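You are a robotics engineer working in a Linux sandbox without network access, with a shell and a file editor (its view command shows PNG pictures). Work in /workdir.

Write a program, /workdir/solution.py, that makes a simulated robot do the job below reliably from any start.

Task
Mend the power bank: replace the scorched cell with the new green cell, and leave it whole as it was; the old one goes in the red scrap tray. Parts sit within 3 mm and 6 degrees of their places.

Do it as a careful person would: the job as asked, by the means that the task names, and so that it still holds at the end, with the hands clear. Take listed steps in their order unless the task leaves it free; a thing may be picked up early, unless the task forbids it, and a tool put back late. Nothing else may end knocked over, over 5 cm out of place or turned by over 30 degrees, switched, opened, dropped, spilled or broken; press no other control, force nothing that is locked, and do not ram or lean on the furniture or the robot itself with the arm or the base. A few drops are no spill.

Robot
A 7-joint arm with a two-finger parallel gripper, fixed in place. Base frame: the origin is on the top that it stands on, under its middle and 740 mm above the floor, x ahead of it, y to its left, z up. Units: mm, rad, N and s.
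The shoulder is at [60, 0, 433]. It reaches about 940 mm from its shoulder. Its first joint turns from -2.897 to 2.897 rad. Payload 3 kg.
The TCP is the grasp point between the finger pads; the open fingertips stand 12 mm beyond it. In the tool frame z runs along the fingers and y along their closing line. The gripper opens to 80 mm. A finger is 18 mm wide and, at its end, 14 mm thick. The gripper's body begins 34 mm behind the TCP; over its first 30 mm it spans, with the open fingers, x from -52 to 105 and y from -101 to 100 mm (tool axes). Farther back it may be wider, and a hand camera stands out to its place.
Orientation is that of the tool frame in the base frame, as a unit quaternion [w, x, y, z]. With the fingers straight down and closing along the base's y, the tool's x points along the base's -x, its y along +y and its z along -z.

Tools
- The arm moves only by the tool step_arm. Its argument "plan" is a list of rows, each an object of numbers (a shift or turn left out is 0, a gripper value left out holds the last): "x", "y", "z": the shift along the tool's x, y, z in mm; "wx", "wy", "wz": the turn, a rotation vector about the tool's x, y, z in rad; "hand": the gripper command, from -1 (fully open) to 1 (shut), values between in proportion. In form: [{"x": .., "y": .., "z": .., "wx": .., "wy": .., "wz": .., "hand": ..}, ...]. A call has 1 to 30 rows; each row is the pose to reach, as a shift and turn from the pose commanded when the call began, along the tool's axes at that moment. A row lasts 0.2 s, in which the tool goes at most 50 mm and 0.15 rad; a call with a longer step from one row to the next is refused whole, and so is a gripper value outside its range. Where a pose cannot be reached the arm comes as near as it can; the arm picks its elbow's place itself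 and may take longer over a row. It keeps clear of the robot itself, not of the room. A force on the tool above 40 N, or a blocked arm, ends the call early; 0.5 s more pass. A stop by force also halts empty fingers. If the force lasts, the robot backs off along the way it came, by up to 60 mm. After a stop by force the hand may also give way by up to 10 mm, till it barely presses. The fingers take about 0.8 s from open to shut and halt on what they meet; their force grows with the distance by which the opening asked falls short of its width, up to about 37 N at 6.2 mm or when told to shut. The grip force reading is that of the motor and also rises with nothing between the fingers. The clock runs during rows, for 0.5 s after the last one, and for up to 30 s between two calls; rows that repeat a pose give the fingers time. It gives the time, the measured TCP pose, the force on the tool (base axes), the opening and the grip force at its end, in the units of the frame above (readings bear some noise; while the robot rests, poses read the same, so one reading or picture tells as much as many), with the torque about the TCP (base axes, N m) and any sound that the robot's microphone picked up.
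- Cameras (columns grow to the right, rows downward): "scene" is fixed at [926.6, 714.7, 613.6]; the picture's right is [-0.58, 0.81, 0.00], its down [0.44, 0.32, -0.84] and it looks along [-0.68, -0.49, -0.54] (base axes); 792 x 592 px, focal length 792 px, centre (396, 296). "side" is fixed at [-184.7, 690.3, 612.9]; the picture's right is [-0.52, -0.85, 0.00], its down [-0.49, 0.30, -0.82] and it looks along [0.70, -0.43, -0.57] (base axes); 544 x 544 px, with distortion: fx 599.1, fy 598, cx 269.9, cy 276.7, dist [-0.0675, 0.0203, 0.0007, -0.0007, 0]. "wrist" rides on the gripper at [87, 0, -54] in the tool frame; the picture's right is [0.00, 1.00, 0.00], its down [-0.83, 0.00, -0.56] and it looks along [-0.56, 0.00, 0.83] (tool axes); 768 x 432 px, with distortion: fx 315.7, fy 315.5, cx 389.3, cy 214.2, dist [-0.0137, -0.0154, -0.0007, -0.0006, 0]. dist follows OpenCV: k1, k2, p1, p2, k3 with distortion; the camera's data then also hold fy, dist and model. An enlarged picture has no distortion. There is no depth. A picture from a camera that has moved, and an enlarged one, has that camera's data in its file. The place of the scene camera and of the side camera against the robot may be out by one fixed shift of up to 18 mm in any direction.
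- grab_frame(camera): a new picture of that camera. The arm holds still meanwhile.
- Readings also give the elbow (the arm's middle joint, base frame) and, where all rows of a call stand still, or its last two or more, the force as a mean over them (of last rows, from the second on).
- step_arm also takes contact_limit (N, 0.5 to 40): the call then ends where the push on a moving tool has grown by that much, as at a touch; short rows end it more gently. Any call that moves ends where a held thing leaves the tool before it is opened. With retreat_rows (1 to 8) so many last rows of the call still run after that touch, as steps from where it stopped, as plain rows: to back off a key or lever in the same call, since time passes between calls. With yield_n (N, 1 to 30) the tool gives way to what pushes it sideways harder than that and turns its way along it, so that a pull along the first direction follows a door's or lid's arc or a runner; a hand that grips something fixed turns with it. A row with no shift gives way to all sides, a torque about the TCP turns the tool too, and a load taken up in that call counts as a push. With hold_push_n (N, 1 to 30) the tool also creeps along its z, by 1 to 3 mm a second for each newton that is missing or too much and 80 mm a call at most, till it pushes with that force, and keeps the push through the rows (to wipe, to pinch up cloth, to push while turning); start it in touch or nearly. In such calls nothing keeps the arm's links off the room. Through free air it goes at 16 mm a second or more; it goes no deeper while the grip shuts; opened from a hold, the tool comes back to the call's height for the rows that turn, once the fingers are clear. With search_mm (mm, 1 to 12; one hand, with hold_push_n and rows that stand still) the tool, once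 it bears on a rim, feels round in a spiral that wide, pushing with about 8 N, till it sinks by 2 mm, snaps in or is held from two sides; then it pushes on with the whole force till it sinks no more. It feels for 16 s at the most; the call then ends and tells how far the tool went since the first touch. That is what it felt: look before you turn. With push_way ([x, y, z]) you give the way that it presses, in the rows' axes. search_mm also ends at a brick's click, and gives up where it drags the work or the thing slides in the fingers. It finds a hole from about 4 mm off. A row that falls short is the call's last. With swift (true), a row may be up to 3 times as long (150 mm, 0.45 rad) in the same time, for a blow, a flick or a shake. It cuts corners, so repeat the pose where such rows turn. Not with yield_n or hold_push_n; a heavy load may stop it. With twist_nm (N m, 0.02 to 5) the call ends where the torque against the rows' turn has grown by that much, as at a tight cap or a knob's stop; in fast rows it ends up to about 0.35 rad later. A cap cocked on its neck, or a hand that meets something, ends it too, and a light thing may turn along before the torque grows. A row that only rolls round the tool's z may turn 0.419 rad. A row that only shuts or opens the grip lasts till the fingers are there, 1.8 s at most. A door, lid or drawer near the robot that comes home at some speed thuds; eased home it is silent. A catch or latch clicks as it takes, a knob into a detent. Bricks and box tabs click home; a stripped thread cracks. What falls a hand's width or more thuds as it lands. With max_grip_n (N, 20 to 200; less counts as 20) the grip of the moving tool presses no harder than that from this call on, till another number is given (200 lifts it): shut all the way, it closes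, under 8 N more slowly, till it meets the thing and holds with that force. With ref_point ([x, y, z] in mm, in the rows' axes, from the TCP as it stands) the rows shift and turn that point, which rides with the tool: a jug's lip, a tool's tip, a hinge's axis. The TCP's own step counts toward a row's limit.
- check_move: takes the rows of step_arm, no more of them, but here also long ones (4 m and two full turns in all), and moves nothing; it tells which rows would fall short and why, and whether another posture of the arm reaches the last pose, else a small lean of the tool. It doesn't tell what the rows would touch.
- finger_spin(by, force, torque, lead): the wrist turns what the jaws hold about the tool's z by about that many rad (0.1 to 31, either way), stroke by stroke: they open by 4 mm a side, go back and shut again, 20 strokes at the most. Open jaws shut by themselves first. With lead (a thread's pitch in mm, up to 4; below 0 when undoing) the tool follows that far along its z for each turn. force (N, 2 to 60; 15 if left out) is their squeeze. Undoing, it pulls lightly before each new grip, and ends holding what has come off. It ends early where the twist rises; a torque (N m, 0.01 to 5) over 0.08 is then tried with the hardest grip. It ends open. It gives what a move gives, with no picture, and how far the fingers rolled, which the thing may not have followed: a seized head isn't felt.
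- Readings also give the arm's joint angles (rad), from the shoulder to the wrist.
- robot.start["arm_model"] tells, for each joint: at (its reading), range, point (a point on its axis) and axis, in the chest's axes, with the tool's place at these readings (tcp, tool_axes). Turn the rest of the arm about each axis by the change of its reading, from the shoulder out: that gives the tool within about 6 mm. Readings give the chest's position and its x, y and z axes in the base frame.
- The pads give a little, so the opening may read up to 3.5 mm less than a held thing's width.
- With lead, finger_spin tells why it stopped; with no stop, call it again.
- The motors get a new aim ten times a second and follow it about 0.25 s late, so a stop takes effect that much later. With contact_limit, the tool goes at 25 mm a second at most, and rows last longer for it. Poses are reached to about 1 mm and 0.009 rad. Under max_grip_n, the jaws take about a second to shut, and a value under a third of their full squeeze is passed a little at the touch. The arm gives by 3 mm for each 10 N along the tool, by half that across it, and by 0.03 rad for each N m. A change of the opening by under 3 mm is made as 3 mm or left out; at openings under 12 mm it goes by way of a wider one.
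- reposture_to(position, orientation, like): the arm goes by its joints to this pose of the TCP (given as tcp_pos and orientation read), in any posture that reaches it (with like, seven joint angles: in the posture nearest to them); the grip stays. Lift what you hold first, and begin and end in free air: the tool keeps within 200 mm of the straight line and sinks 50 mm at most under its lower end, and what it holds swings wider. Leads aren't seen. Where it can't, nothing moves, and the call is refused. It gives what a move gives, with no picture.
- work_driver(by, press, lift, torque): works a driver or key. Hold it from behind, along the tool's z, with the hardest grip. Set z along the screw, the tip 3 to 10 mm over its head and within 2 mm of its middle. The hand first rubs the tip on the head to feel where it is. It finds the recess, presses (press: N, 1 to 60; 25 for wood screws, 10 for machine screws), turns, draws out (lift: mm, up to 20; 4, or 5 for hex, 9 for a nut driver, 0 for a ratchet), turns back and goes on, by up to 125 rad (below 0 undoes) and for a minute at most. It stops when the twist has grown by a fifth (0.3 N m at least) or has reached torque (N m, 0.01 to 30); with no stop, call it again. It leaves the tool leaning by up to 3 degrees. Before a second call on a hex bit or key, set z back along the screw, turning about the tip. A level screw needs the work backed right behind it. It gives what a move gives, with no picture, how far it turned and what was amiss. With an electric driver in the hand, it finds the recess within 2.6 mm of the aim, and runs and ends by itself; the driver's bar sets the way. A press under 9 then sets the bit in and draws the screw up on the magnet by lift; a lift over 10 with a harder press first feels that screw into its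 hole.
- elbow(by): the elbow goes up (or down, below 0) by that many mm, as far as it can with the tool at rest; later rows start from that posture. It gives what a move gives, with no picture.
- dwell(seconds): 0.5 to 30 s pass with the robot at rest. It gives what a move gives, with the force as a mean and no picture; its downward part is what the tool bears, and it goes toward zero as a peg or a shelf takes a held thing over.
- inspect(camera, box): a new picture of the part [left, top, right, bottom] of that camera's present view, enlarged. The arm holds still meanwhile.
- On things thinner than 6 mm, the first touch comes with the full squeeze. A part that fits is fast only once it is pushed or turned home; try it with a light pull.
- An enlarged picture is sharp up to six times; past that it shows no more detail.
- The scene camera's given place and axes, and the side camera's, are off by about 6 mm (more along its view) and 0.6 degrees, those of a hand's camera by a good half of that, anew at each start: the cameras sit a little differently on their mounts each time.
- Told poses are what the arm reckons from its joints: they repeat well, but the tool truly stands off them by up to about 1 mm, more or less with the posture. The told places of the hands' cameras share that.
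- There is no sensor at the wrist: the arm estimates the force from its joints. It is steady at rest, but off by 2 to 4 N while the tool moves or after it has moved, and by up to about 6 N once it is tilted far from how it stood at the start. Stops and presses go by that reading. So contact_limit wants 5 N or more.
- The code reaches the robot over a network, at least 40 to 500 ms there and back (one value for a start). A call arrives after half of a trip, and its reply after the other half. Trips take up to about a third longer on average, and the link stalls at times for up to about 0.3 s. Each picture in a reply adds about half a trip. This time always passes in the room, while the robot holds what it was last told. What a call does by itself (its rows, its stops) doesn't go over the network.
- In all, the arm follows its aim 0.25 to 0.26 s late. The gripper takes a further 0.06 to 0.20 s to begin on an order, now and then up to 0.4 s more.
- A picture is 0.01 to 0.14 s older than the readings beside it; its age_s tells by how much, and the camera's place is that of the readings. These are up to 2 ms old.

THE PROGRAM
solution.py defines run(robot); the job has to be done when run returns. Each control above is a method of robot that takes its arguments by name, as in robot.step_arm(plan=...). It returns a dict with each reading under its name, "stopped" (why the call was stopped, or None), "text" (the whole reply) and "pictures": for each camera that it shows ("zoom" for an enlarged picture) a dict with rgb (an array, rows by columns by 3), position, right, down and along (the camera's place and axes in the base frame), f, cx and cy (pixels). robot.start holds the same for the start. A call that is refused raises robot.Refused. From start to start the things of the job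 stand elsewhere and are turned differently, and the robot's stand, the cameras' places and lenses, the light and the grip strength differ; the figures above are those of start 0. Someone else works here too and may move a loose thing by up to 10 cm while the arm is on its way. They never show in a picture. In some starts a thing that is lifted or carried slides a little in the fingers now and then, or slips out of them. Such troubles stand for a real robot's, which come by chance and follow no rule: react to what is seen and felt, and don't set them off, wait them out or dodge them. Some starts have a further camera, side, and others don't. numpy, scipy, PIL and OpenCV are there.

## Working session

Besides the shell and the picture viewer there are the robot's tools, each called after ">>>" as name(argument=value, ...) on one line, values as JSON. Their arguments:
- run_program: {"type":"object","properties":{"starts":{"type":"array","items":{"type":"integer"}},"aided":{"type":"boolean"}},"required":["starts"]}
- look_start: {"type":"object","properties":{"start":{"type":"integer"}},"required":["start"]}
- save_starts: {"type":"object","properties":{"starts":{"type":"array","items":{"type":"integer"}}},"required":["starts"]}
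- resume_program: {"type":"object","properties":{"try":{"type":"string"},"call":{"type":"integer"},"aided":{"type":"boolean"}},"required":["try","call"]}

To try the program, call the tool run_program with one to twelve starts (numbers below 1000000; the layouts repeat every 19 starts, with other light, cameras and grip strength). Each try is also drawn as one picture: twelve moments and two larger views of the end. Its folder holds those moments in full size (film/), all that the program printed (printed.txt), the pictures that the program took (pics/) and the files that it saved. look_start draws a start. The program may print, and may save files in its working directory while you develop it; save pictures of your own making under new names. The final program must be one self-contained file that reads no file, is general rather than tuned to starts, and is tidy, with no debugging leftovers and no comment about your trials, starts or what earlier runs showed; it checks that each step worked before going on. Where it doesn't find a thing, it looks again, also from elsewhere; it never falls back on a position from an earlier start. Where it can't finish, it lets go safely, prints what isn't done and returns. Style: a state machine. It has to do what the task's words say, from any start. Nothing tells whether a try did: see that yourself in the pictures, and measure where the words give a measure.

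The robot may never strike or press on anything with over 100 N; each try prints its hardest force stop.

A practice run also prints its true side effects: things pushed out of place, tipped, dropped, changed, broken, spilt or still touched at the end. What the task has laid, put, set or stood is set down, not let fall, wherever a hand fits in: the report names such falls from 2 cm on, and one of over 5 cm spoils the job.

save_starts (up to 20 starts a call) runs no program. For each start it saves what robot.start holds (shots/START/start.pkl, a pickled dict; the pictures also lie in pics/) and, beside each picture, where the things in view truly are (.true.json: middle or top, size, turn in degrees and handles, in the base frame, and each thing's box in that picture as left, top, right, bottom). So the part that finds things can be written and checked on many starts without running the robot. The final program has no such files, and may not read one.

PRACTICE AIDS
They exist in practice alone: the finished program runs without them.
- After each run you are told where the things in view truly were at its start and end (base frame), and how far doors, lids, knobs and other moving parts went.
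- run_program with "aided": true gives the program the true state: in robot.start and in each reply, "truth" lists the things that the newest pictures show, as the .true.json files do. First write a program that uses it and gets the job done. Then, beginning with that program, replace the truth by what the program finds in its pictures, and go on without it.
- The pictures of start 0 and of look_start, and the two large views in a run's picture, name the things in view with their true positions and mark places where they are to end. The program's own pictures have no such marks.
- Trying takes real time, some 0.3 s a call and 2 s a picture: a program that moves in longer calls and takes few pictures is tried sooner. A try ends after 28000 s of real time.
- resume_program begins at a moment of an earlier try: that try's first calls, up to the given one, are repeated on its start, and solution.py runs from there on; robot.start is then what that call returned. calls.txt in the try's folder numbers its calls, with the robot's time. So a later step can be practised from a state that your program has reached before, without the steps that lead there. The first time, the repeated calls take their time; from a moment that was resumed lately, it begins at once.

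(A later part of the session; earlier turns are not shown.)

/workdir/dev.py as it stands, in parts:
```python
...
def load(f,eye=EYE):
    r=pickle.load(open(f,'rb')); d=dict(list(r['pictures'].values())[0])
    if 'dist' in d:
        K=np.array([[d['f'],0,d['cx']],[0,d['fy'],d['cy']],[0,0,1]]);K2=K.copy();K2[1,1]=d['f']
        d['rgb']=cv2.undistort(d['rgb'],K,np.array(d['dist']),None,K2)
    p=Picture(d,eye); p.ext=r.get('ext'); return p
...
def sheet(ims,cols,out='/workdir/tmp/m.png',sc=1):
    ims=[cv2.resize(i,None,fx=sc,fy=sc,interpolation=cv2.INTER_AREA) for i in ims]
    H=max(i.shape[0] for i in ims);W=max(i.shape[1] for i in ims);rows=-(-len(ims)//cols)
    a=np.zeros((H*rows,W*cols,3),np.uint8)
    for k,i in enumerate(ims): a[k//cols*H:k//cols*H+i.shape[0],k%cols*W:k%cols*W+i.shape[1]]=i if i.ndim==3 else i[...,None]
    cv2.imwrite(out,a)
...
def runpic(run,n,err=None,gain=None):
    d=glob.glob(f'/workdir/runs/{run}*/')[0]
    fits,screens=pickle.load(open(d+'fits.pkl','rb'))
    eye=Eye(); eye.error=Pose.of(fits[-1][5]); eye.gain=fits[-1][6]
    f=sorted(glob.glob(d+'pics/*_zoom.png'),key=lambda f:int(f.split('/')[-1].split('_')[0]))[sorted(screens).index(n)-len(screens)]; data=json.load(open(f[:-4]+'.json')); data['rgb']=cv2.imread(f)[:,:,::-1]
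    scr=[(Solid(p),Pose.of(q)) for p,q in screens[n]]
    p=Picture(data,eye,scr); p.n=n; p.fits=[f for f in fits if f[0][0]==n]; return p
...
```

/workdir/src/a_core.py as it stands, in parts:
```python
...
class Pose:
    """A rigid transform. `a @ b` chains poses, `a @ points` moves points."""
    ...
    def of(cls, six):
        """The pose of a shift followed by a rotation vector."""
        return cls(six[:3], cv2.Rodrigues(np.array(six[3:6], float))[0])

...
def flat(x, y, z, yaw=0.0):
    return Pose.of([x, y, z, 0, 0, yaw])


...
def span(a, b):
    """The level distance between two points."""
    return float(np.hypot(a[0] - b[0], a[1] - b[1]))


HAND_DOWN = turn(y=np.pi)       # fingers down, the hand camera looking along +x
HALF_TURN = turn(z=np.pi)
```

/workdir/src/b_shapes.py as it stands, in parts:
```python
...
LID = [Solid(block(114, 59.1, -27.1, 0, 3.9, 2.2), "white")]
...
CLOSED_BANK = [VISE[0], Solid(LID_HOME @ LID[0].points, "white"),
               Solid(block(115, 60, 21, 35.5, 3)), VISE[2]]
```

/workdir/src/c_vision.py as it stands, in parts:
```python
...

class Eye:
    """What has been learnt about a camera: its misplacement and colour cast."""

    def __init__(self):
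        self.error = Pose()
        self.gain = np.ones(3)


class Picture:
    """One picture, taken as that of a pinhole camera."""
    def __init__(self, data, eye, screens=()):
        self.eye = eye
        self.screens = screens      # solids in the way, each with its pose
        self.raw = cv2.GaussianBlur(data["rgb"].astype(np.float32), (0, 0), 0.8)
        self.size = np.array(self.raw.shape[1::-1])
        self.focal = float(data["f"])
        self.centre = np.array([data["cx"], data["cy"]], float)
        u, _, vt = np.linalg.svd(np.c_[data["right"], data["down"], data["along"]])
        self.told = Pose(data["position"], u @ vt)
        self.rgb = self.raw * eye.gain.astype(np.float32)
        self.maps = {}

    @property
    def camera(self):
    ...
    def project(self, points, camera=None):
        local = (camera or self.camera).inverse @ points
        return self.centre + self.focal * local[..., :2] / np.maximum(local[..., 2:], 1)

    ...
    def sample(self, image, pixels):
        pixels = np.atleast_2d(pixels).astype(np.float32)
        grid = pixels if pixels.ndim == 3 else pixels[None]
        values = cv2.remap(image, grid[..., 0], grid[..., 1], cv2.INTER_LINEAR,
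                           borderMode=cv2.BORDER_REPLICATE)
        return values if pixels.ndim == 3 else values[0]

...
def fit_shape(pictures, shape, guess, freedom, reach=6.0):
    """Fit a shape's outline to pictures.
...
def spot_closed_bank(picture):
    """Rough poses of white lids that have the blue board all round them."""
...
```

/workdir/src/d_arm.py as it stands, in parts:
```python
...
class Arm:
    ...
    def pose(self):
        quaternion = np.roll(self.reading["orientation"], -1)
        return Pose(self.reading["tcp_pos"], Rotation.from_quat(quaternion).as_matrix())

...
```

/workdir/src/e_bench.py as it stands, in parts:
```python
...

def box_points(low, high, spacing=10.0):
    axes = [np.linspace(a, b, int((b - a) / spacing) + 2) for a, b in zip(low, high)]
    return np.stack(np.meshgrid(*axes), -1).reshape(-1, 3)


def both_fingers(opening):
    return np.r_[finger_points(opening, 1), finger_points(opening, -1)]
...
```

```bash
cd /workdir && grep -v "   step" runs/018_start4*/log.txt | cut -c1-190 | head -12; grep -v "   step" runs/018_start2*/log.txt | cut -c1-190 | head -32; ls runs/018_start4*/pics | head; ls runs/018_start2*/pics | head -20; python3 - <<'EOF'
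import glob,cv2,numpy as np
exec(open('/workdir/dev.py').read())
a=sorted(glob.glob('/workdir/runs/018_start4*/pics/*_zoom.png'))[:2]
b=sorted(glob.glob('/workdir/runs/018_start2*/pics/*_zoom.png'))[:2]
sheet([cv2.imread(f) for f in a+b],2)
EOF
```

```text
[0] SURVEY
[4]    TRUTH {'green cell': ([303.0, -61.0, 15.0], 24.0, 0), 'power bank lid': ([499.0, -173.0, 49.0], 135.0, 0), 'clamped power bank': ([499.0, -173.0, 29.0], 135.0, 0), 'scrap tray': ([428
[18]    TRUTH {'pencil': ([-157.0, -272.0, 89.0], -164.0, 83)}
[18] SETBACK no power bank is in sight
[18]  back_off
[18] SURVEY
[36] SETBACK no power bank is in sight
[36]  back_off
[36] SURVEY
[54] SETBACK no power bank is in sight
[54]  back_off
[54] SURVEY
[0] SURVEY
[4]    TRUTH {'green cell': ([214.0, 267.0, 15.0], -85.0, 0), 'power bank lid': ([425.0, 280.0, 49.0], -180.0, 0), 'clamped power bank': ([425.0, 280.0, 29.0], -180.0, 0), 'scrap tray': ([24
[4]   fit white [4] [429.94, 275.22, 60.84, 0.0, 0.0, -0.37] sup 1.00
[4]   fit white [4] [411.48, 275.31, 62.24, 0.0, 0.0, 179.6] sup 0.72
[4]   fit white [4] [445.3, 275.09, 62.24, 0.0, 0.0, -0.36] sup 0.49
[8]   fit white [8] [429.83, 274.96, 61.17, 0.0, 0.0, -0.36] sup 1.00
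[8]   fit white [8] [411.07, 274.99, 62.5, 0.0, 0.0, -0.36] sup 0.71
[8]   fit white [8] [442.25, 274.8, 62.51, 0.0, 0.0, -0.33] sup 0.53
[13]   fit white [13] [429.87, 274.86, 61.29, 0.0, 0.0, -0.39] sup 0.96
[13]   fit white [13] [411.65, 274.91, 62.47, 0.0, 0.0, -0.37] sup 0.54
[13] CALIBRATE
[34]   fit not blue [16, 19, 22, 25, 28, 31, 34] [3.06, 3.75, 0.07, 0.0, 0.0, 0.38] sup 0.32
[34]   fit not blue [16, 19, 22, 25, 28, 31, 34] [3.05, 3.74, 0.02, 0.0, 0.0, 0.37] sup 0.32
[34]  find_bank
[37]   fit not blue [37] [10.23, 9.06, 0.0, 0.0, 0.0, -0.0] sup 0.81
[37] SETBACK the views of the bank don't agree
[37]  back_off
[37] CALIBRATE
[38]    check would fall short: row 6 (row 6: joint 5, 6 at its end (1 is at the shoulder); short by 6.0 mm and 1.082 rad; another posture of the arm reaches the la
[39]    check would fall short: row 7 (row 7: joint 5, 6 at its end (1 is at the shoulder); short by 6.0 mm and 1.082 rad; another posture of the arm reaches the la
[40]    check would fall short: row 6, 7 (row 6: joint 5, 6 at its end (1 is at the shoulder); short by 4.0 mm and 1.047 rad; another posture of the arm reaches the
[41]    check would fall short: row 7, 8 (row 7: joint 5, 6 at its end (1 is at the shoulder); short by 5.0 mm and 1.047 rad; another posture of the arm reaches the
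[63]   fit not blue [45, 48, 51, 54, 57, 60, 63] [13.45, 3.75, -0.09, 0.0, 0.0, 0.32] sup 0.94
[63]   fit not blue [45, 48, 51, 54, 57, 60, 63] [13.45, 3.75, -0.1, 0.0, 0.0, 0.31] sup 0.94
[63]   cal [ 5.02 -0.11 -3.21  5.93  2.13 -4.41] [425.12 278.57  -0.63] -0.059621016459946184 [0.95 0.98 1.08]
[63] TAKE_STOCK
[66]   fit green [66] [-211.69, -13.56, 11.09, -0.04, 1.11, 96.29] sup 0.94
[66]   fit green [66] [-212.97, -2.44, 10.32, -0.25, 4.67, -86.08] sup 0.76
[66]   fit green [66] [-210.56, -30.29, 9.24, -0.11, 4.02, 96.93] sup 0.38
[66]   fit red [66] [-186.57, 86.44, 1.82, 5.51, 6.33, 1.22] sup 0.75
[66]   fit red [66] [-166.71, 87.24, -4.45, -0.37, -1.96, -1.11] sup 0.40
[66]   fit red [66] [-208.4, 86.89, -1.19, -0.64, 4.01, 0.16] sup 0.34
000_scene.json
000_scene.png
000_side.json
000_side.png
000_wrist.json
000_wrist.png
002_scene.json
002_scene.png
004_zoom.json
004_zoom.png
000_scene.json
000_scene.png
000_side.json
000_side.png
000_wrist.json
000_wrist.png
002_scene.json
002_scene.png
004_zoom.json
004_zoom.png
007_side.json
007_side.png
009_zoom.json
009_zoom.png
013_zoom.json
013_zoom.png
015_zoom.json
015_zoom.png
018_zoom.json
018_zoom.png
```

View /workdir/tmp/m.png

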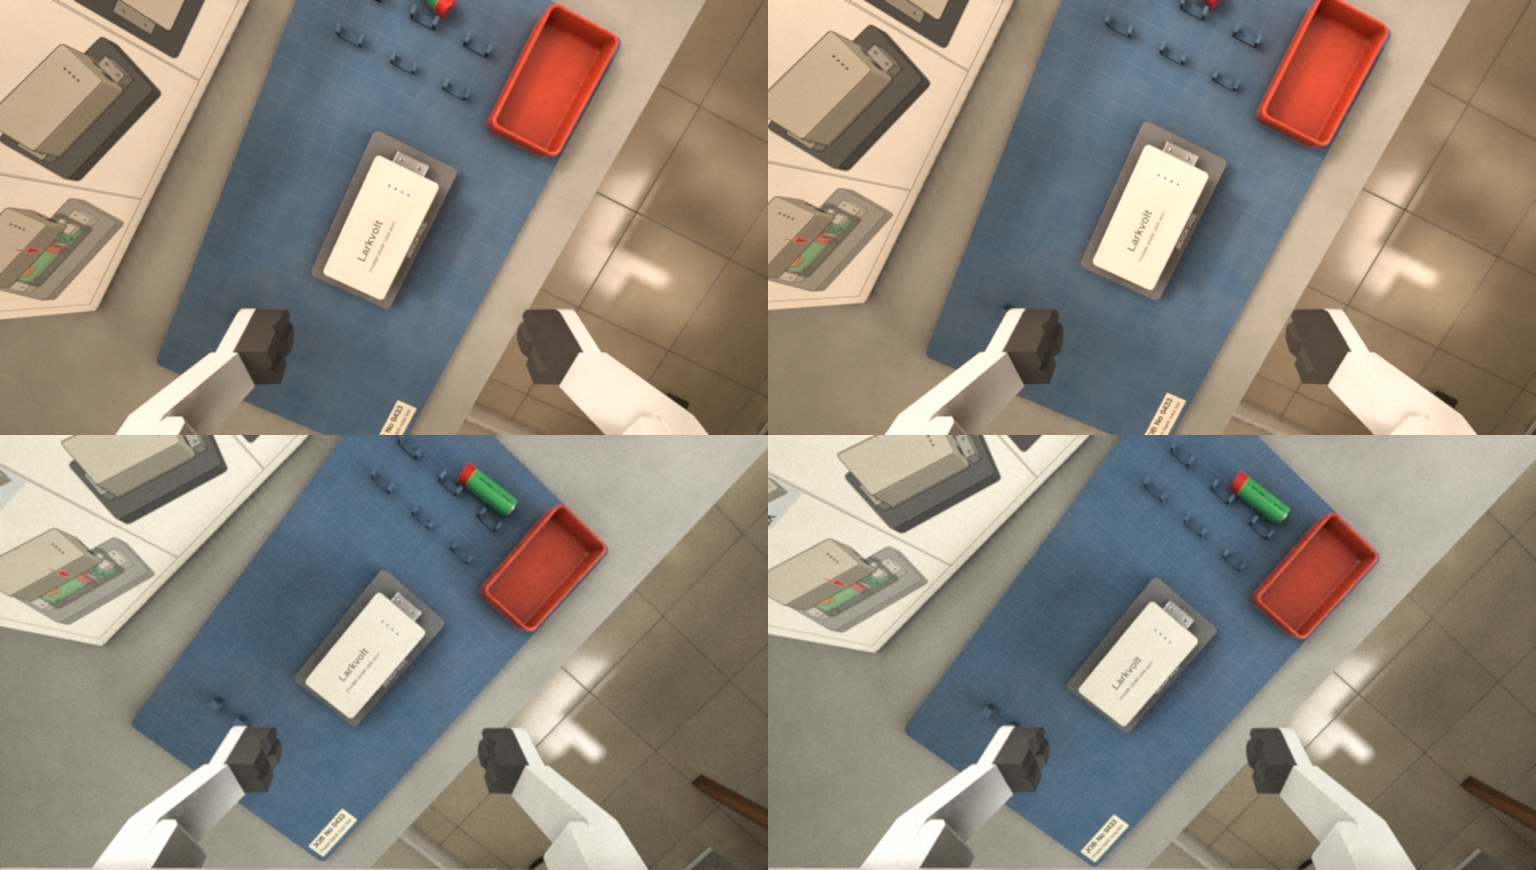

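```bash
cd /workdir && ls shots | wc -l && cat > tmp/t2.py <<'EOF'
exec(open('/workdir/dev.py').read())
import os
rows=[]
for s in sorted(map(int,os.listdir('/workdir/shots'))):
    st=pickle.load(open(f'/workdir/shots/{s}/start.pkl','rb'))
    for cam,d in st['pictures'].items():
        if cam=='wrist': continue
        p=Picture(d,Eye()); raw=p.raw
        bl=(raw[...,2]-raw[...,0])/(raw.sum(2)+40)
        m=np.median(raw[bl>np.percentile(bl,92)],0)
        # neutral: leaflet/table = bright low chroma unsaturated
        g=np.array([62,92,122])/m
        rgb=raw*g
        tr=[f for f in glob.glob(f'/workdir/shots/{s}/**/*{cam}.true.json',recursive=True)]
        T=json.load(open(tr[0])); T=T if isinstance(T,list) else T.get('things',T)
        lid=[t for t in T if t['name']=='power bank lid']
        if not lid: print(s,cam,'nolid',m); continue
        c=np.array(lid[0]['centre'],float); 
        w=np.percentile(p.sample(raw,p.project(c+[0,0,14]+box_points((-12,-12,0),(12,12,0),3))),70,axis=0)
        print(s,cam,'mat',m.round(),'lid',w.round(),'lid*g',(w*g).round(), 'ratio',((w*g)/(w*g)[1]).round(2))
EOF
python3 tmp/t2.py | head -70
```

```text
58
0 scene mat [ 71.  93. 116.] lid [229. 225. 212.] lid*g [201. 222. 224.] ratio [0.9  1.   1.01]
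0 side mat [ 74.  92. 108.] lid [229. 215. 189.] lid*g [191. 214. 214.] ratio [0.9 1.  1. ]
1 scene mat [ 76.  99. 118.] lid [223. 215. 191.] lid*g [181. 199. 199.] ratio [0.91 1.   1.  ]
1 side mat [65. 84. 85.] lid [209. 206. 189.] lid*g [199. 225. 270.] ratio [0.89 1.   1.2 ]
2 scene mat [ 72.  91. 105.] lid [223. 209. 182.] lid*g [191. 212. 212.] ratio [0.9 1.  1. ]
2 side mat [ 75.  94. 109.] lid [226. 215. 193.] lid*g [188. 211. 215.] ratio [0.89 1.   1.02]
3 scene mat [ 72.  95. 122.] lid [211. 205. 195.] lid*g [181. 198. 196.] ratio [0.92 1.   0.99]
3 side mat [ 70.  93. 118.] lid [214. 211. 201.] lid*g [188. 210. 209.] ratio [0.9 1.  1. ]
4 scene mat [ 76.  97. 112.] lid [234. 224. 201.] lid*g [191. 213. 218.] ratio [0.9  1.   1.02]
4 side mat [ 88. 119. 143.] lid [255. 255. 251.] lid*g [179. 196. 214.] ratio [0.91 1.   1.09]
5 scene mat [ 91. 115. 138.] lid [253. 243. 223.] lid*g [172. 195. 197.] ratio [0.88 1.   1.01]
5 side mat [65. 80. 94.] lid [196. 181. 160.] lid*g [185. 207. 208.] ratio [0.89 1.   1.  ]
6 scene mat [ 76.  97. 116.] lid [236. 228. 208.] lid*g [192. 216. 219.] ratio [0.89 1.   1.01]
6 side mat [ 78. 104. 128.] lid [231. 228. 210.] lid*g [183. 201. 201.] ratio [0.91 1.   1.  ]
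7 scene mat [ 79.  96. 108.] lid [241. 221. 188.] lid*g [190. 212. 213.] ratio [0.9  1.   1.01]
7 side mat [ 73.  96. 115.] lid [223. 220. 201.] lid*g [191. 211. 213.] ratio [0.9  1.   1.01]
8 scene mat [ 65.  86. 108.] lid [209. 206. 195.] lid*g [200. 221. 221.] ratio [0.91 1.   1.  ]
8 side mat [57. 76. 97.] lid [185. 183. 174.] lid*g [202. 220. 219.] ratio [0.92 1.   0.99]
9 scene mat [ 73.  98. 121.] lid [210. 208. 193.] lid*g [179. 196. 194.] ratio [0.91 1.   0.99]
9 side mat [ 69.  89. 108.] lid [194. 186. 172.] lid*g [175. 193. 194.] ratio [0.91 1.   1.  ]
10 scene mat [ 67.  89. 111.] lid [201. 204. 197.] lid*g [188. 210. 216.] ratio [0.89 1.   1.03]
10 side mat [ 65.  86. 107.] lid [201. 198. 186.] lid*g [192. 212. 211.] ratio [0.91 1.   1.  ]
11 scene mat [ 65.  84. 108.] lid [199. 190. 181.] lid*g [190. 208. 205.] ratio [0.91 1.   0.99]
11 side mat [56. 73. 86.] lid [168. 166. 160.] lid*g [185. 210. 227.] ratio [0.88 1.   1.08]
12 scene mat [ 70.  89. 104.] lid [211. 205. 184.] lid*g [187. 211. 216.] ratio [0.88 1.   1.03]
12 side mat [ 79. 106. 130.] lid [234. 234. 218.] lid*g [184. 203. 205.] ratio [0.91 1.   1.01]
13 scene mat [65. 80. 90.] lid [206. 192. 164.] lid*g [197. 220. 223.] ratio [0.89 1.   1.01]
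13 side mat [59. 76. 83.] lid [191. 184. 154.] lid*g [200. 222. 226.] ratio [0.9  1.   1.02]
14 scene mat [ 78. 102. 127.] lid [230. 223. 208.] lid*g [182. 201. 200.] ratio [0.91 1.   0.99]
14 side mat [ 72.  96. 122.] lid [223. 221. 211.] lid*g [193. 211. 211.] ratio [0.91 1.   1.  ]
15 scene mat [ 70.  94. 117.] lid [204. 207. 194.] lid*g [182. 202. 203.] ratio [0.9 1.  1. ]
15 side mat [73. 87. 99.] lid [220. 200. 177.] lid*g [185. 211. 218.] ratio [0.88 1.   1.03]
16 scene mat [57. 75. 88.] lid [177. 170. 149.] lid*g [192. 209. 207.] ratio [0.92 1.   0.99]
16 side mat [58. 79. 95.] lid [178. 179. 165.] lid*g [190. 209. 211.] ratio [0.91 1.   1.01]
17 scene mat [ 72.  92. 105.] lid [212. 202. 174.] lid*g [182. 201. 202.] ratio [0.91 1.   1.  ]
17 side mat [63. 80. 92.] lid [183. 175. 152.] lid*g [181. 201. 202.] ratio [0.9  1.   1.01]
18 scene mat [ 80. 102. 128.] lid [222. 214. 202.] lid*g [172. 193. 192.] ratio [0.89 1.   0.99]
18 side mat [ 83. 104. 129.] lid [236. 225. 211.] lid*g [176. 198. 199.] ratio [0.89 1.   1.01]
19 scene mat [ 71.  94. 120.] lid [213. 210. 202.] lid*g [187. 207. 206.] ratio [0.91 1.   1.  ]
19 side mat [ 69.  90. 114.] lid [208. 202. 192.] lid*g [187. 207. 206.] ratio [0.9 1.  1. ]
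20 scene mat [ 77.  97. 110.] lid [235. 225. 200.] lid*g [189. 214. 221.] ratio [0.88 1.   1.03]
20 side mat [119. 125. 127.] lid [254. 246. 213.] lid*g [132. 181. 204.] ratio [0.73 1.   1.12]
21 scene mat [51. 64. 76.] lid [168. 155. 138.] lid*g [203. 222. 221.] ratio [0.91 1.   0.99]
21 side mat [62. 73. 84.] lid [187. 172. 153.] lid*g [188. 217. 223.] ratio [0.86 1.   1.03]
22 scene mat [ 77.  93. 106.] lid [227. 206. 177.] lid*g [182. 204. 205.] ratio [0.89 1.   1.  ]
22 side mat [64. 81. 96.] lid [206. 196. 177.] lid*g [198. 224. 226.] ratio [0.89 1.   1.01]
23 scene mat [ 78.  99. 117.] lid [231. 222. 200.] lid*g [183. 206. 208.] ratio [0.89 1.   1.01]
23 side mat [ 66.  92. 116.] lid [205. 214. 204.] lid*g [192. 213. 214.] ratio [0.9 1.  1. ]
24 scene mat [ 76.  95. 112.] lid [221. 208. 188.] lid*g [181. 202. 204.] ratio [0.9  1.   1.01]
24 side mat [ 72.  88. 100.] lid [205. 190. 163.] lid*g [176. 198. 200.] ratio [0.89 1.   1.01]
25 scene mat [ 70.  94. 118.] lid [212. 208. 195.] lid*g [186. 204. 202.] ratio [0.91 1.   0.99]
25 side mat [66. 77. 87.] lid [197. 189. 177.] lid*g [186. 225. 249.] ratio [0.82 1.   1.1 ]
26 scene mat [ 68.  88. 108.] lid [218. 214. 199.] lid*g [198. 223. 225.] ratio [0.89 1.   1.01]
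26 side mat [ 70.  86. 101.] lid [217. 200. 178.] lid*g [192. 214. 215.] ratio [0.9 1.  1. ]
27 scene mat [ 65.  86. 105.] lid [200. 195. 179.] lid*g [189. 208. 207.] ratio [0.91 1.   0.99]
27 side mat [ 69.  92. 114.] lid [211. 211. 200.] lid*g [190. 211. 213.] ratio [0.9  1.   1.01]
28 scene mat [ 65.  85. 105.] lid [205. 199. 187.] lid*g [195. 216. 217.] ratio [0.9  1.   1.01]
28 side mat [ 62.  80. 102.] lid [198. 190. 181.] lid*g [197. 217. 217.] ratio [0.91 1.   1.  ]
29 scene mat [62. 79. 97.] lid [181. 170. 154.] lid*g [181. 197. 194.] ratio [0.92 1.   0.98]
29 side mat [67. 79. 93.] lid [197. 176. 156.] lid*g [181. 204. 205.] ratio [0.89 1.   1.01]
30 scene mat [ 73.  97. 126.] lid [220. 217. 210.] lid*g [186. 205. 204.] ratio [0.91 1.   0.99]
30 side mat [ 74. 102. 128.] lid [229. 232. 221.] lid*g [192. 210. 210.] ratio [0.92 1.   1.  ]
31 scene mat [ 69.  93. 112.] lid [214. 214. 196.] lid*g [191. 211. 213.] ratio [0.9  1.   1.01]
31 side mat [ 70.  90. 108.] lid [220. 219. 205.] lid*g [196. 223. 232.] ratio [0.88 1.   1.04]
32 scene mat [ 69.  88. 109.] lid [213. 205. 191.] lid*g [192. 214. 214.] ratio [0.9 1.  1. ]
32 side mat [ 76.  97. 121.] lid [236. 225. 211.] lid*g [191. 213. 212.] ratio [0.9 1.  1. ]
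33 scene mat [ 85. 109. 131.] lid [249. 241. 218.] lid*g [182. 202. 203.] ratio [0.9 1.  1. ]
33 side mat [66. 81. 93.] lid [196. 183. 163.] lid*g [183. 207. 214.] ratio [0.88 1.   1.04]
34 scene mat [ 72.  90. 109.] lid [216. 200. 182.] lid*g [185. 204. 203.] ratio [0.9 1.  1. ]
34 side mat [ 75.  94. 114.] lid [219. 207. 190.] lid*g [182. 202. 203.] ratio [0.9 1.  1. ]Exception ignored on flushing sys.stdout:
BrokenPipeError: [Errno 32] Broken pipe
```

```bash
cd /workdir && awk '/draw_old_cell/{c++} c==1' runs/018_start3*/log.txt | cut -c1-230 | head -34; for s in 0 1 2 3 5; do grep -A22 "grasp scorched" runs/018_start$s*/log.txt | grep -o " w [0-9.]*" | tr -d '\n'; grep "offset\|hold \[-[2-5]" runs/018_start$s*/log.txt | head -2; done
```

```text
[87]  draw_old_cell
[87]  approach scorched cell
[89]    step 6  t 130.0 [487.3, 215.5, 94.2] F [1.9, 0.3, -0.2] T [-0.03, 0.23, -0.26] w 61.0 
[89]   grip [-4.    3.48  8.62 -0.    3.08 -0.6 ] (17.0, 22.5, True)
[89]  track_bank
[90]   fit not blue [90] [-0.18, 0.3, 0.0, 0.0, 0.0, 0.08] sup 1.00
[91]    step 1  t 132.4 [487.3, 215.5, 94.2] F [1.9, 0.3, -0.3] T [-0.03, 0.22, -0.26] w 0.0 
[92]    step 2  t 133.8 [485.4, 205.4, 68.7] F [0.3, 0.7, -0.5] T [-0.05, -0.08, -0.12] w 0.0 
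[93]    step 10 {'contact_limit': 5} t 136.4 [485.6, 204.0, 64.7] F [-0.2, 1.1, 0.1] T [-0.01, 0.09, -0.14] w 0.0 ["stopped in row 8: the force on the tool changed by as much as was asked; the commanded pose now lies on the row's 
[94]    step 2  t 137.8 [485.6, 205.9, 69.5] F [-0.2, -0.8, -0.5] T [0.16, -0.05, -0.26] w 0.0 
[94]  grasp scorched cell
[95]    step 1  t 139.3 [485.6, 205.9, 69.4] F [-0.2, -0.8, -0.5] T [0.16, -0.06, -0.26] w 22.0 
[96]    step 2  t 140.7 [485.5, 205.7, 68.2] F [0.9, -0.7, 0.0] T [0.15, 0.08, -0.2] w 22.0 
[97]    step 6 {'contact_limit': 7} t 142.9 [486.0, 199.0, 53.5] F [1.6, 1.3, 0.7] T [-0.05, 0.25, -0.05] w 22.0 
[98]    step 2  t 144.3 [485.9, 199.0, 53.4] F [1.7, 1.3, 0.7] T [-0.05, 0.26, -0.03] w 22.0 
[99]    step 1  t 145.4 [485.9, 199.0, 53.4] F [1.7, 1.3, 0.6] T [-0.07, 0.27, -0.06] w 22.0 
[100]    step 1  t 146.6 [485.4, 200.5, 53.4] F [1.8, 0.7, -0.1] T [0.0, 0.16, -0.1] w 22.0 
[101]    step 1  t 147.8 [485.8, 199.1, 54.5] F [1.6, 1.1, -0.4] T [-0.05, 0.18, -0.15] w 22.0 
[102]    step 1  t 149.0 [486.3, 200.2, 53.3] F [1.2, 0.9, 0.1] T [-0.06, 0.08, -0.13] w 22.0 
[103]    step 1  t 150.3 [486.1, 199.3, 53.7] F [2.6, -0.6, -0.1] T [-0.07, 0.06, -0.12] w 16.8 
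[104]    step 2  t 151.7 [486.2, 199.2, 53.8] F [0.7, 0.0, -0.5] T [-0.01, 0.03, -0.18] w 16.8 
[105]    step 8  t 154.3 [485.6, 199.7, 66.1] F [0.9, 0.6, 1.6] T [0.01, 0.01, -0.21] w 0.0 ['stopped in row 8: the held thing left the tool; the commanded pose is now the measured one']
[105] SETBACK the scorched cell has left the fingers
[105]  back_off
[106]    step 2  t 155.6 [486.0, 207.3, 85.3] F [0.5, -0.1, -1.2] T [0.15, 0.01, -0.24] w 0.0 
[106] SCRAP_OLD_CELL
[106]  find scrap tray
[108]    step 8  t 158.7 [322.9, 266.3, 104.2] F [2.1, -1.1, -1.0] T [0.13, 0.12, -0.05] w 0.0 
[109]    TRUTH {'scrap tray': ([290.0, 265.0, 19.0], -180.0, 0)}
[109]   fit red [109] [-184.92, 84.47, 5.53, -0.23, -0.13, 0.01] sup 0.99
[109]  find scorched cell
[111]    step 7  t 162.3 [525.2, 196.2, 130.6] F [0.5, -0.5, 0.0] T [0.01, -0.04, 0.03] w 0.0 
[112]    TRUTH {'scorched cell': ([491.0, 195.0, 45.0], -180.0, 30)}
[112]   fit brown [112] [15.83, 14.94, 46.06, 0.32, 1.02, -0.02] sup 0.83
 w 22.1 w 22.1 w 22.1 w 22.1 w 22.1 w 22.1 w 22.1 w 22.1 w 16.6 w 16.6 w 16.6 w 16.6 w 16.6[103]   hold [-3.75  1.34  9.18] [ 0.    0.12 -0.05] shift 3.11
[103]   offset [0.   1.23 0.32] side 15.55
 w 22.0 w 22.0 w 22.0 w 22.0 w 16.8 w 16.8 w 16.8 w 16.8 w 16.8[116]   hold [-2.69 -0.51 10.44] [ 0.   -0.04 -0.1 ] shift 3.45
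[116]   offset [ 0.   -0.67  1.5 ] side 15.55
 w 22.0 w 22.0 w 22.0 w 22.0 w 22.0 w 22.0 w 17.0 w 17.0 w 17.0 w 17.0 w 17.0[140]   hold [-4.32 -0.58 11.  ] [0.   0.2  0.14] shift 3.41
[140]   offset [ 0.   -1.05  1.91] side 15.55
 w 22.0 w 22.0 w 22.0 w 22.0 w 22.0 w 22.0 w 22.0 w 22.0 w 16.8 w 16.8 w 0.0 w 0.0 w 0.0 w 0.0 w 22.0 w 22.0 w 22.0 w 22.0 w 16.7 w 16.7 w 16.7 w 16.7 w 16.7[142]   hold [-3.91  0.81  9.51] [-0.    0.39  0.18] shift 3.77
[142]   offset [0.   0.8  0.14] side 15.55
 w 22.0 w 22.0 w 22.0 w 22.0 w 22.0 w 22.0 w 22.0 w 22.0 w 16.9 w 16.9 w 16.9 w 16.9 w 16.9[107]   hold [-3.33  0.97  8.24] [0.   0.16 0.13] shift 3.11
[107]   offset [ 0.    0.6  -0.52] side 15.55
```

```bash
cd /workdir && python3 - <<'EOF'
import re
def sub(f,a,b):
    s=open(f).read(); assert s.count(a)==1,(f,a,s.count(a)); open(f,'w').write(s.replace(a,b))
V='src/c_vision.py'
sub(V,'''class Eye:
''','''MAT_COLOUR = np.array([69.0, 92.0, 122.0])      # in neutral light


class Eye:
''')
sub(V,'''        self.rgb = self.raw * eye.gain.astype(np.float32)
        self.maps = {}

''','''        self.develop()

    def develop(self):
        gain = self.eye.gain.astype(np.float32)
        self.rgb = np.minimum(self.raw * gain, 255 * gain.min())
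        self.maps = {}

    def balance(self):
        """Learn the camera's colour cast, taking the bluest patches for the board."""
        patches = cv2.resize(self.raw, None, fx=1 / 8, fy=1 / 8, interpolation=cv2.INTER_AREA)
        blueness = (patches[..., 2] - patches[..., 0]) / (patches.sum(2) + 40)
        mat = np.median(patches[blueness >= np.percentile(blueness, 92)], 0)
        self.eye.gain = MAT_COLOUR / np.maximum(mat, 10)
        self.develop()
        return self

''')
s=open(V).read()
s+='''

def face_lid(picture, pose):
    """The lid's pose turned so that its print lies toward +x, or None if unclear."""
    ink = []
    for way in (Pose(), HALF_TURN):
        patch = (pose @ way) @ box_points((13, -14, 0), (30, 14, 0), 0.7)
        grey = picture.sample(picture.raw, picture.project(patch)).sum(1)
        ink.append(1 - np.percentile(grey, 6) / np.percentile(grey, 50))
    if max(ink) < 0.03 + 1.5 * min(ink):
        return None
    return pose if ink[0] > ink[1] else pose @ HALF_TURN
'''
open(V,'w').write(s)
E='src/e_bench.py'
bp='''def box_points(low, high, spacing=10.0):
    axes = [np.linspace(a, b, int((b - a) / spacing) + 2) for a, b in zip(low, high)]
    return np.stack(np.meshgrid(*axes), -1).reshape(-1, 3)


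'''
sub(E,bp,'')
sub('src/a_core.py','HAND_DOWN =',bp+'HAND_DOWN =')
EOF
cat > tmp/t3.py <<'EOF'
exec(open('/workdir/dev.py').read())
import os
bad=0
for s in sorted(map(int,os.listdir('/workdir/shots'))):
    st=pickle.load(open(f'/workdir/shots/{s}/start.pkl','rb'))
    for cam,d in st['pictures'].items():
        if cam=='wrist': continue
        p=Picture(d,Eye()).balance()
        tr=[f for f in glob.glob(f'/workdir/shots/{s}/**/*{cam}.true.json',recursive=True)]
        T=json.load(open(tr[0])); T=T if isinstance(T,list) else T.get('things',T)
        lid=[t for t in T if t['name']=='power bank lid']
        f=spot_closed_bank(p)
        e=[round(span(x.p,lid[0]['centre'])) for x in f] if lid else [x.p for x in f]
        if not lid or not e or e[0]>25: print(s,cam,e,p.eye.gain)
def zooms(run):
    d=glob.glob(f'/workdir/runs/{run}*/')[0]
    for f in sorted(glob.glob(d+'pics/*_zoom.png'),key=lambda f:int(f.split('/')[-1].split('_')[0])):
        data=json.load(open(f[:-4]+'.json')); data['rgb']=cv2.imread(f)[:,:,::-1]; yield data
for k in range(6):
    Z=zooms(f'018_start{k}'); p=Picture(next(Z),Eye()).balance()
    g=spot_closed_bank(p); fit=fit_shape([p],LID,g[0],[10,10,5,0,0,.2],12)
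    w=np.percentile(p.sample(p.rgb,p.project(fit.pose@box_points((-30,-12,0),(-12,12,0),3))),70,axis=0)
    fl=face_lid(p,fit.pose)
    print(k,p.eye.gain,w,fit.pose.p,fit.support,None if fl is None else np.degrees(fl.yaw))
EOF
python3 tmp/t3.py
```

```text
0 scene [33, 41, 7] [0.975 0.987 1.053]
8 scene [33, 57, 11] [1.065 1.071 1.136]
18 side [32, 58, 15] [0.831 0.882 0.948]
20 side [831, 25, 845] [0.568 0.706 0.962]
21 side [31, 45, 13] [1.075 1.251 1.457]
36 scene [28, 39, 7] [0.968 0.976 1.009]
37 scene [26, 47, 55] [1.013 1.105 1.324]
37 side [1077, 27, 1048] [1.142 1.31  1.579]
103 side [28, 41, 34] [1.001 1.1   1.277]
105 side [27, 55, 2] [0.862 0.947 1.094]
115 side [31, 54, 13] [0.978 1.016 1.08 ]
116 scene [34, 64, 21] [1.182 1.363 1.66 ]
117 scene [27, 61, 6] [1.14  1.199 1.332]
119 side [29, 51, 540] [0.972 1.085 1.292]
0 [1.036 1.122 1.228] [213.807 211.655 209.922] [474.378 278.975  60.306] 0.9884615384615385 -0.36656587895510756
1 [0.914 0.874 0.929] [202.297 199.536 199.458] [ 496.873 -170.49    67.513] 0.9647577092511013 -45.06733679281655
2 [0.825 0.853 0.944] [201.063 200.338 201.044] [429.942 275.222  60.819] 1.0 -0.36629784533220316
3 [0.968 1.016 1.059] [200.966 198.051 194.445] [475.494 183.237  59.271] 0.9166666666666666 -0.11995354887980357
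4 [0.732 0.823 0.964] [186.295 186.65  186.65 ] [ 497.726 -170.008   64.074] 1.0 -45.09245742860063
5 [0.726 0.775 0.829] [185.172 185.237 185.237] [470.695 280.743  70.183] 0.986784140969163 -0.21795846960773885
```

```bash
cd /workdir && cat > tmp/t4.py <<'EOF'
exec(open('/workdir/dev.py').read())
import time
rng=np.random.default_rng(0)
for run,true in [('018_start2',flat(425,280,0)),('018_start0',flat(475,280,0)),('018_start5',flat(475,280,0))]:
    d=glob.glob(f'/workdir/runs/{run}*/')[0]
    fits,screens=pickle.load(open(d+'fits.pkl','rb'))
    ns=[f[0] for f in fits if len(f[0])==7][0]
    P=[runpic(run,n) for n in ns]; eye=P[0].eye
    P[0].balance()
    for p in P: p.eye=eye; p.develop()
    for t in range(5):
        eye.error=Pose.of(np.r_[rng.normal(0,2.5,3),rng.normal(0,.004,3)]*(t>0))
        g=true@Pose.of(np.r_[rng.normal(0,6,3),0,0,rng.normal(0,.01)])
        t0=time.time()
        FR=[8,8,6,0,0,.05,5,5,5,.01,.01,.01]
        fit=fit_shape(P,CLOSED_BANK[1:2],g,FR,22)
        for reach in (6,2): fit=fit_shape(P,CLOSED_BANK,fit.pose,FR,reach)
        print(run,(g.p-true.p).round(1),'->',(fit.pose.p-true.p).round(2),np.degrees(fit.pose.yaw).round(2),round(fit.support,2),(eye.error.six*[1,1,1,1e3,1e3,1e3]).round(1),round(time.time()-t0,1))
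EOF
python3 tmp/t4.py
```

```text
018_start2 [ 7.8  5.7 -4.2] -> [ 0.14 -1.36 -0.17] 0.11 0.84 [ 4.8  0.6 -3.6  8.2  3.8 -7.4] 1.1
018_start2 [-3.3 -1.9  2.5] -> [ 0.14 -1.36 -0.17] 0.11 0.84 [ 4.8  0.6 -3.6  8.2  3.8 -7.4] 1.0
018_start2 [-4.5 -5.5 -2.7] -> [ 0.14 -1.36 -0.17] 0.11 0.84 [ 4.8  0.6 -3.6  8.2  3.8 -7.4] 0.8
018_start2 [-3.9 -0.8  4.7] -> [ 0.14 -1.37 -0.17] 0.11 0.84 [ 4.8  0.6 -3.6  8.2  3.8 -7.4] 0.8
018_start2 [ 8.7 11.8 10.8] -> [ 0.14 -1.36 -0.17] 0.11 0.84 [ 4.8  0.6 -3.6  8.2  3.8 -7.4] 0.9
018_start0 [ 2.6  4.2 -7.1] -> [0.59 0.46 0.05] 0.01 0.95 [-0.3  2.3 -2.2  0.5  3.7 -6.4] 0.9
018_start0 [9.5 7.9 3.8] -> [0.59 0.46 0.05] 0.01 0.95 [-0.3  2.3 -2.2  0.5  3.7 -6.4] 0.7
018_start0 [-4.   5.6  0.3] -> [0.59 0.46 0.05] 0.01 0.95 [-0.3  2.3 -2.2  0.5  3.7 -6.4] 0.7
018_start0 [ 3.5  7.8 -4.5] -> [0.59 0.46 0.05] 0.01 0.95 [-0.3  2.3 -2.2  0.5  3.7 -6.4] 0.7
018_start0 [ 1.  -3.5 -8. ] -> [0.59 0.46 0.05] 0.01 0.95 [-0.3  2.3 -2.2  0.5  3.7 -6.4] 0.8
018_start5 [ -4.3   3.7 -13.5] -> [1.04 0.72 1.39] 0.07 0.94 [-2.5  3.   5.4 -1.  -2.2 -3.6] 1.0
018_start5 [8.5 4.4 5.1] -> [1.04 0.72 1.39] 0.07 0.94 [-2.5  3.   5.4 -1.  -2.2 -3.6] 0.7
018_start5 [-8.5  1.6 -3.4] -> [1.04 0.72 1.39] 0.07 0.94 [-2.5  3.   5.4 -1.  -2.2 -3.6] 0.7
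018_start5 [  8.4   6.9 -14.2] -> [1.04 0.72 1.39] 0.07 0.94 [-2.5  3.   5.4 -1.  -2.2 -3.6] 0.7
018_start5 [-11.4  -0.7  -4.8] -> [1.04 0.72 1.39] 0.07 0.94 [-2.5  3.   5.4 -1.  -2.2 -3.6] 0.8
```

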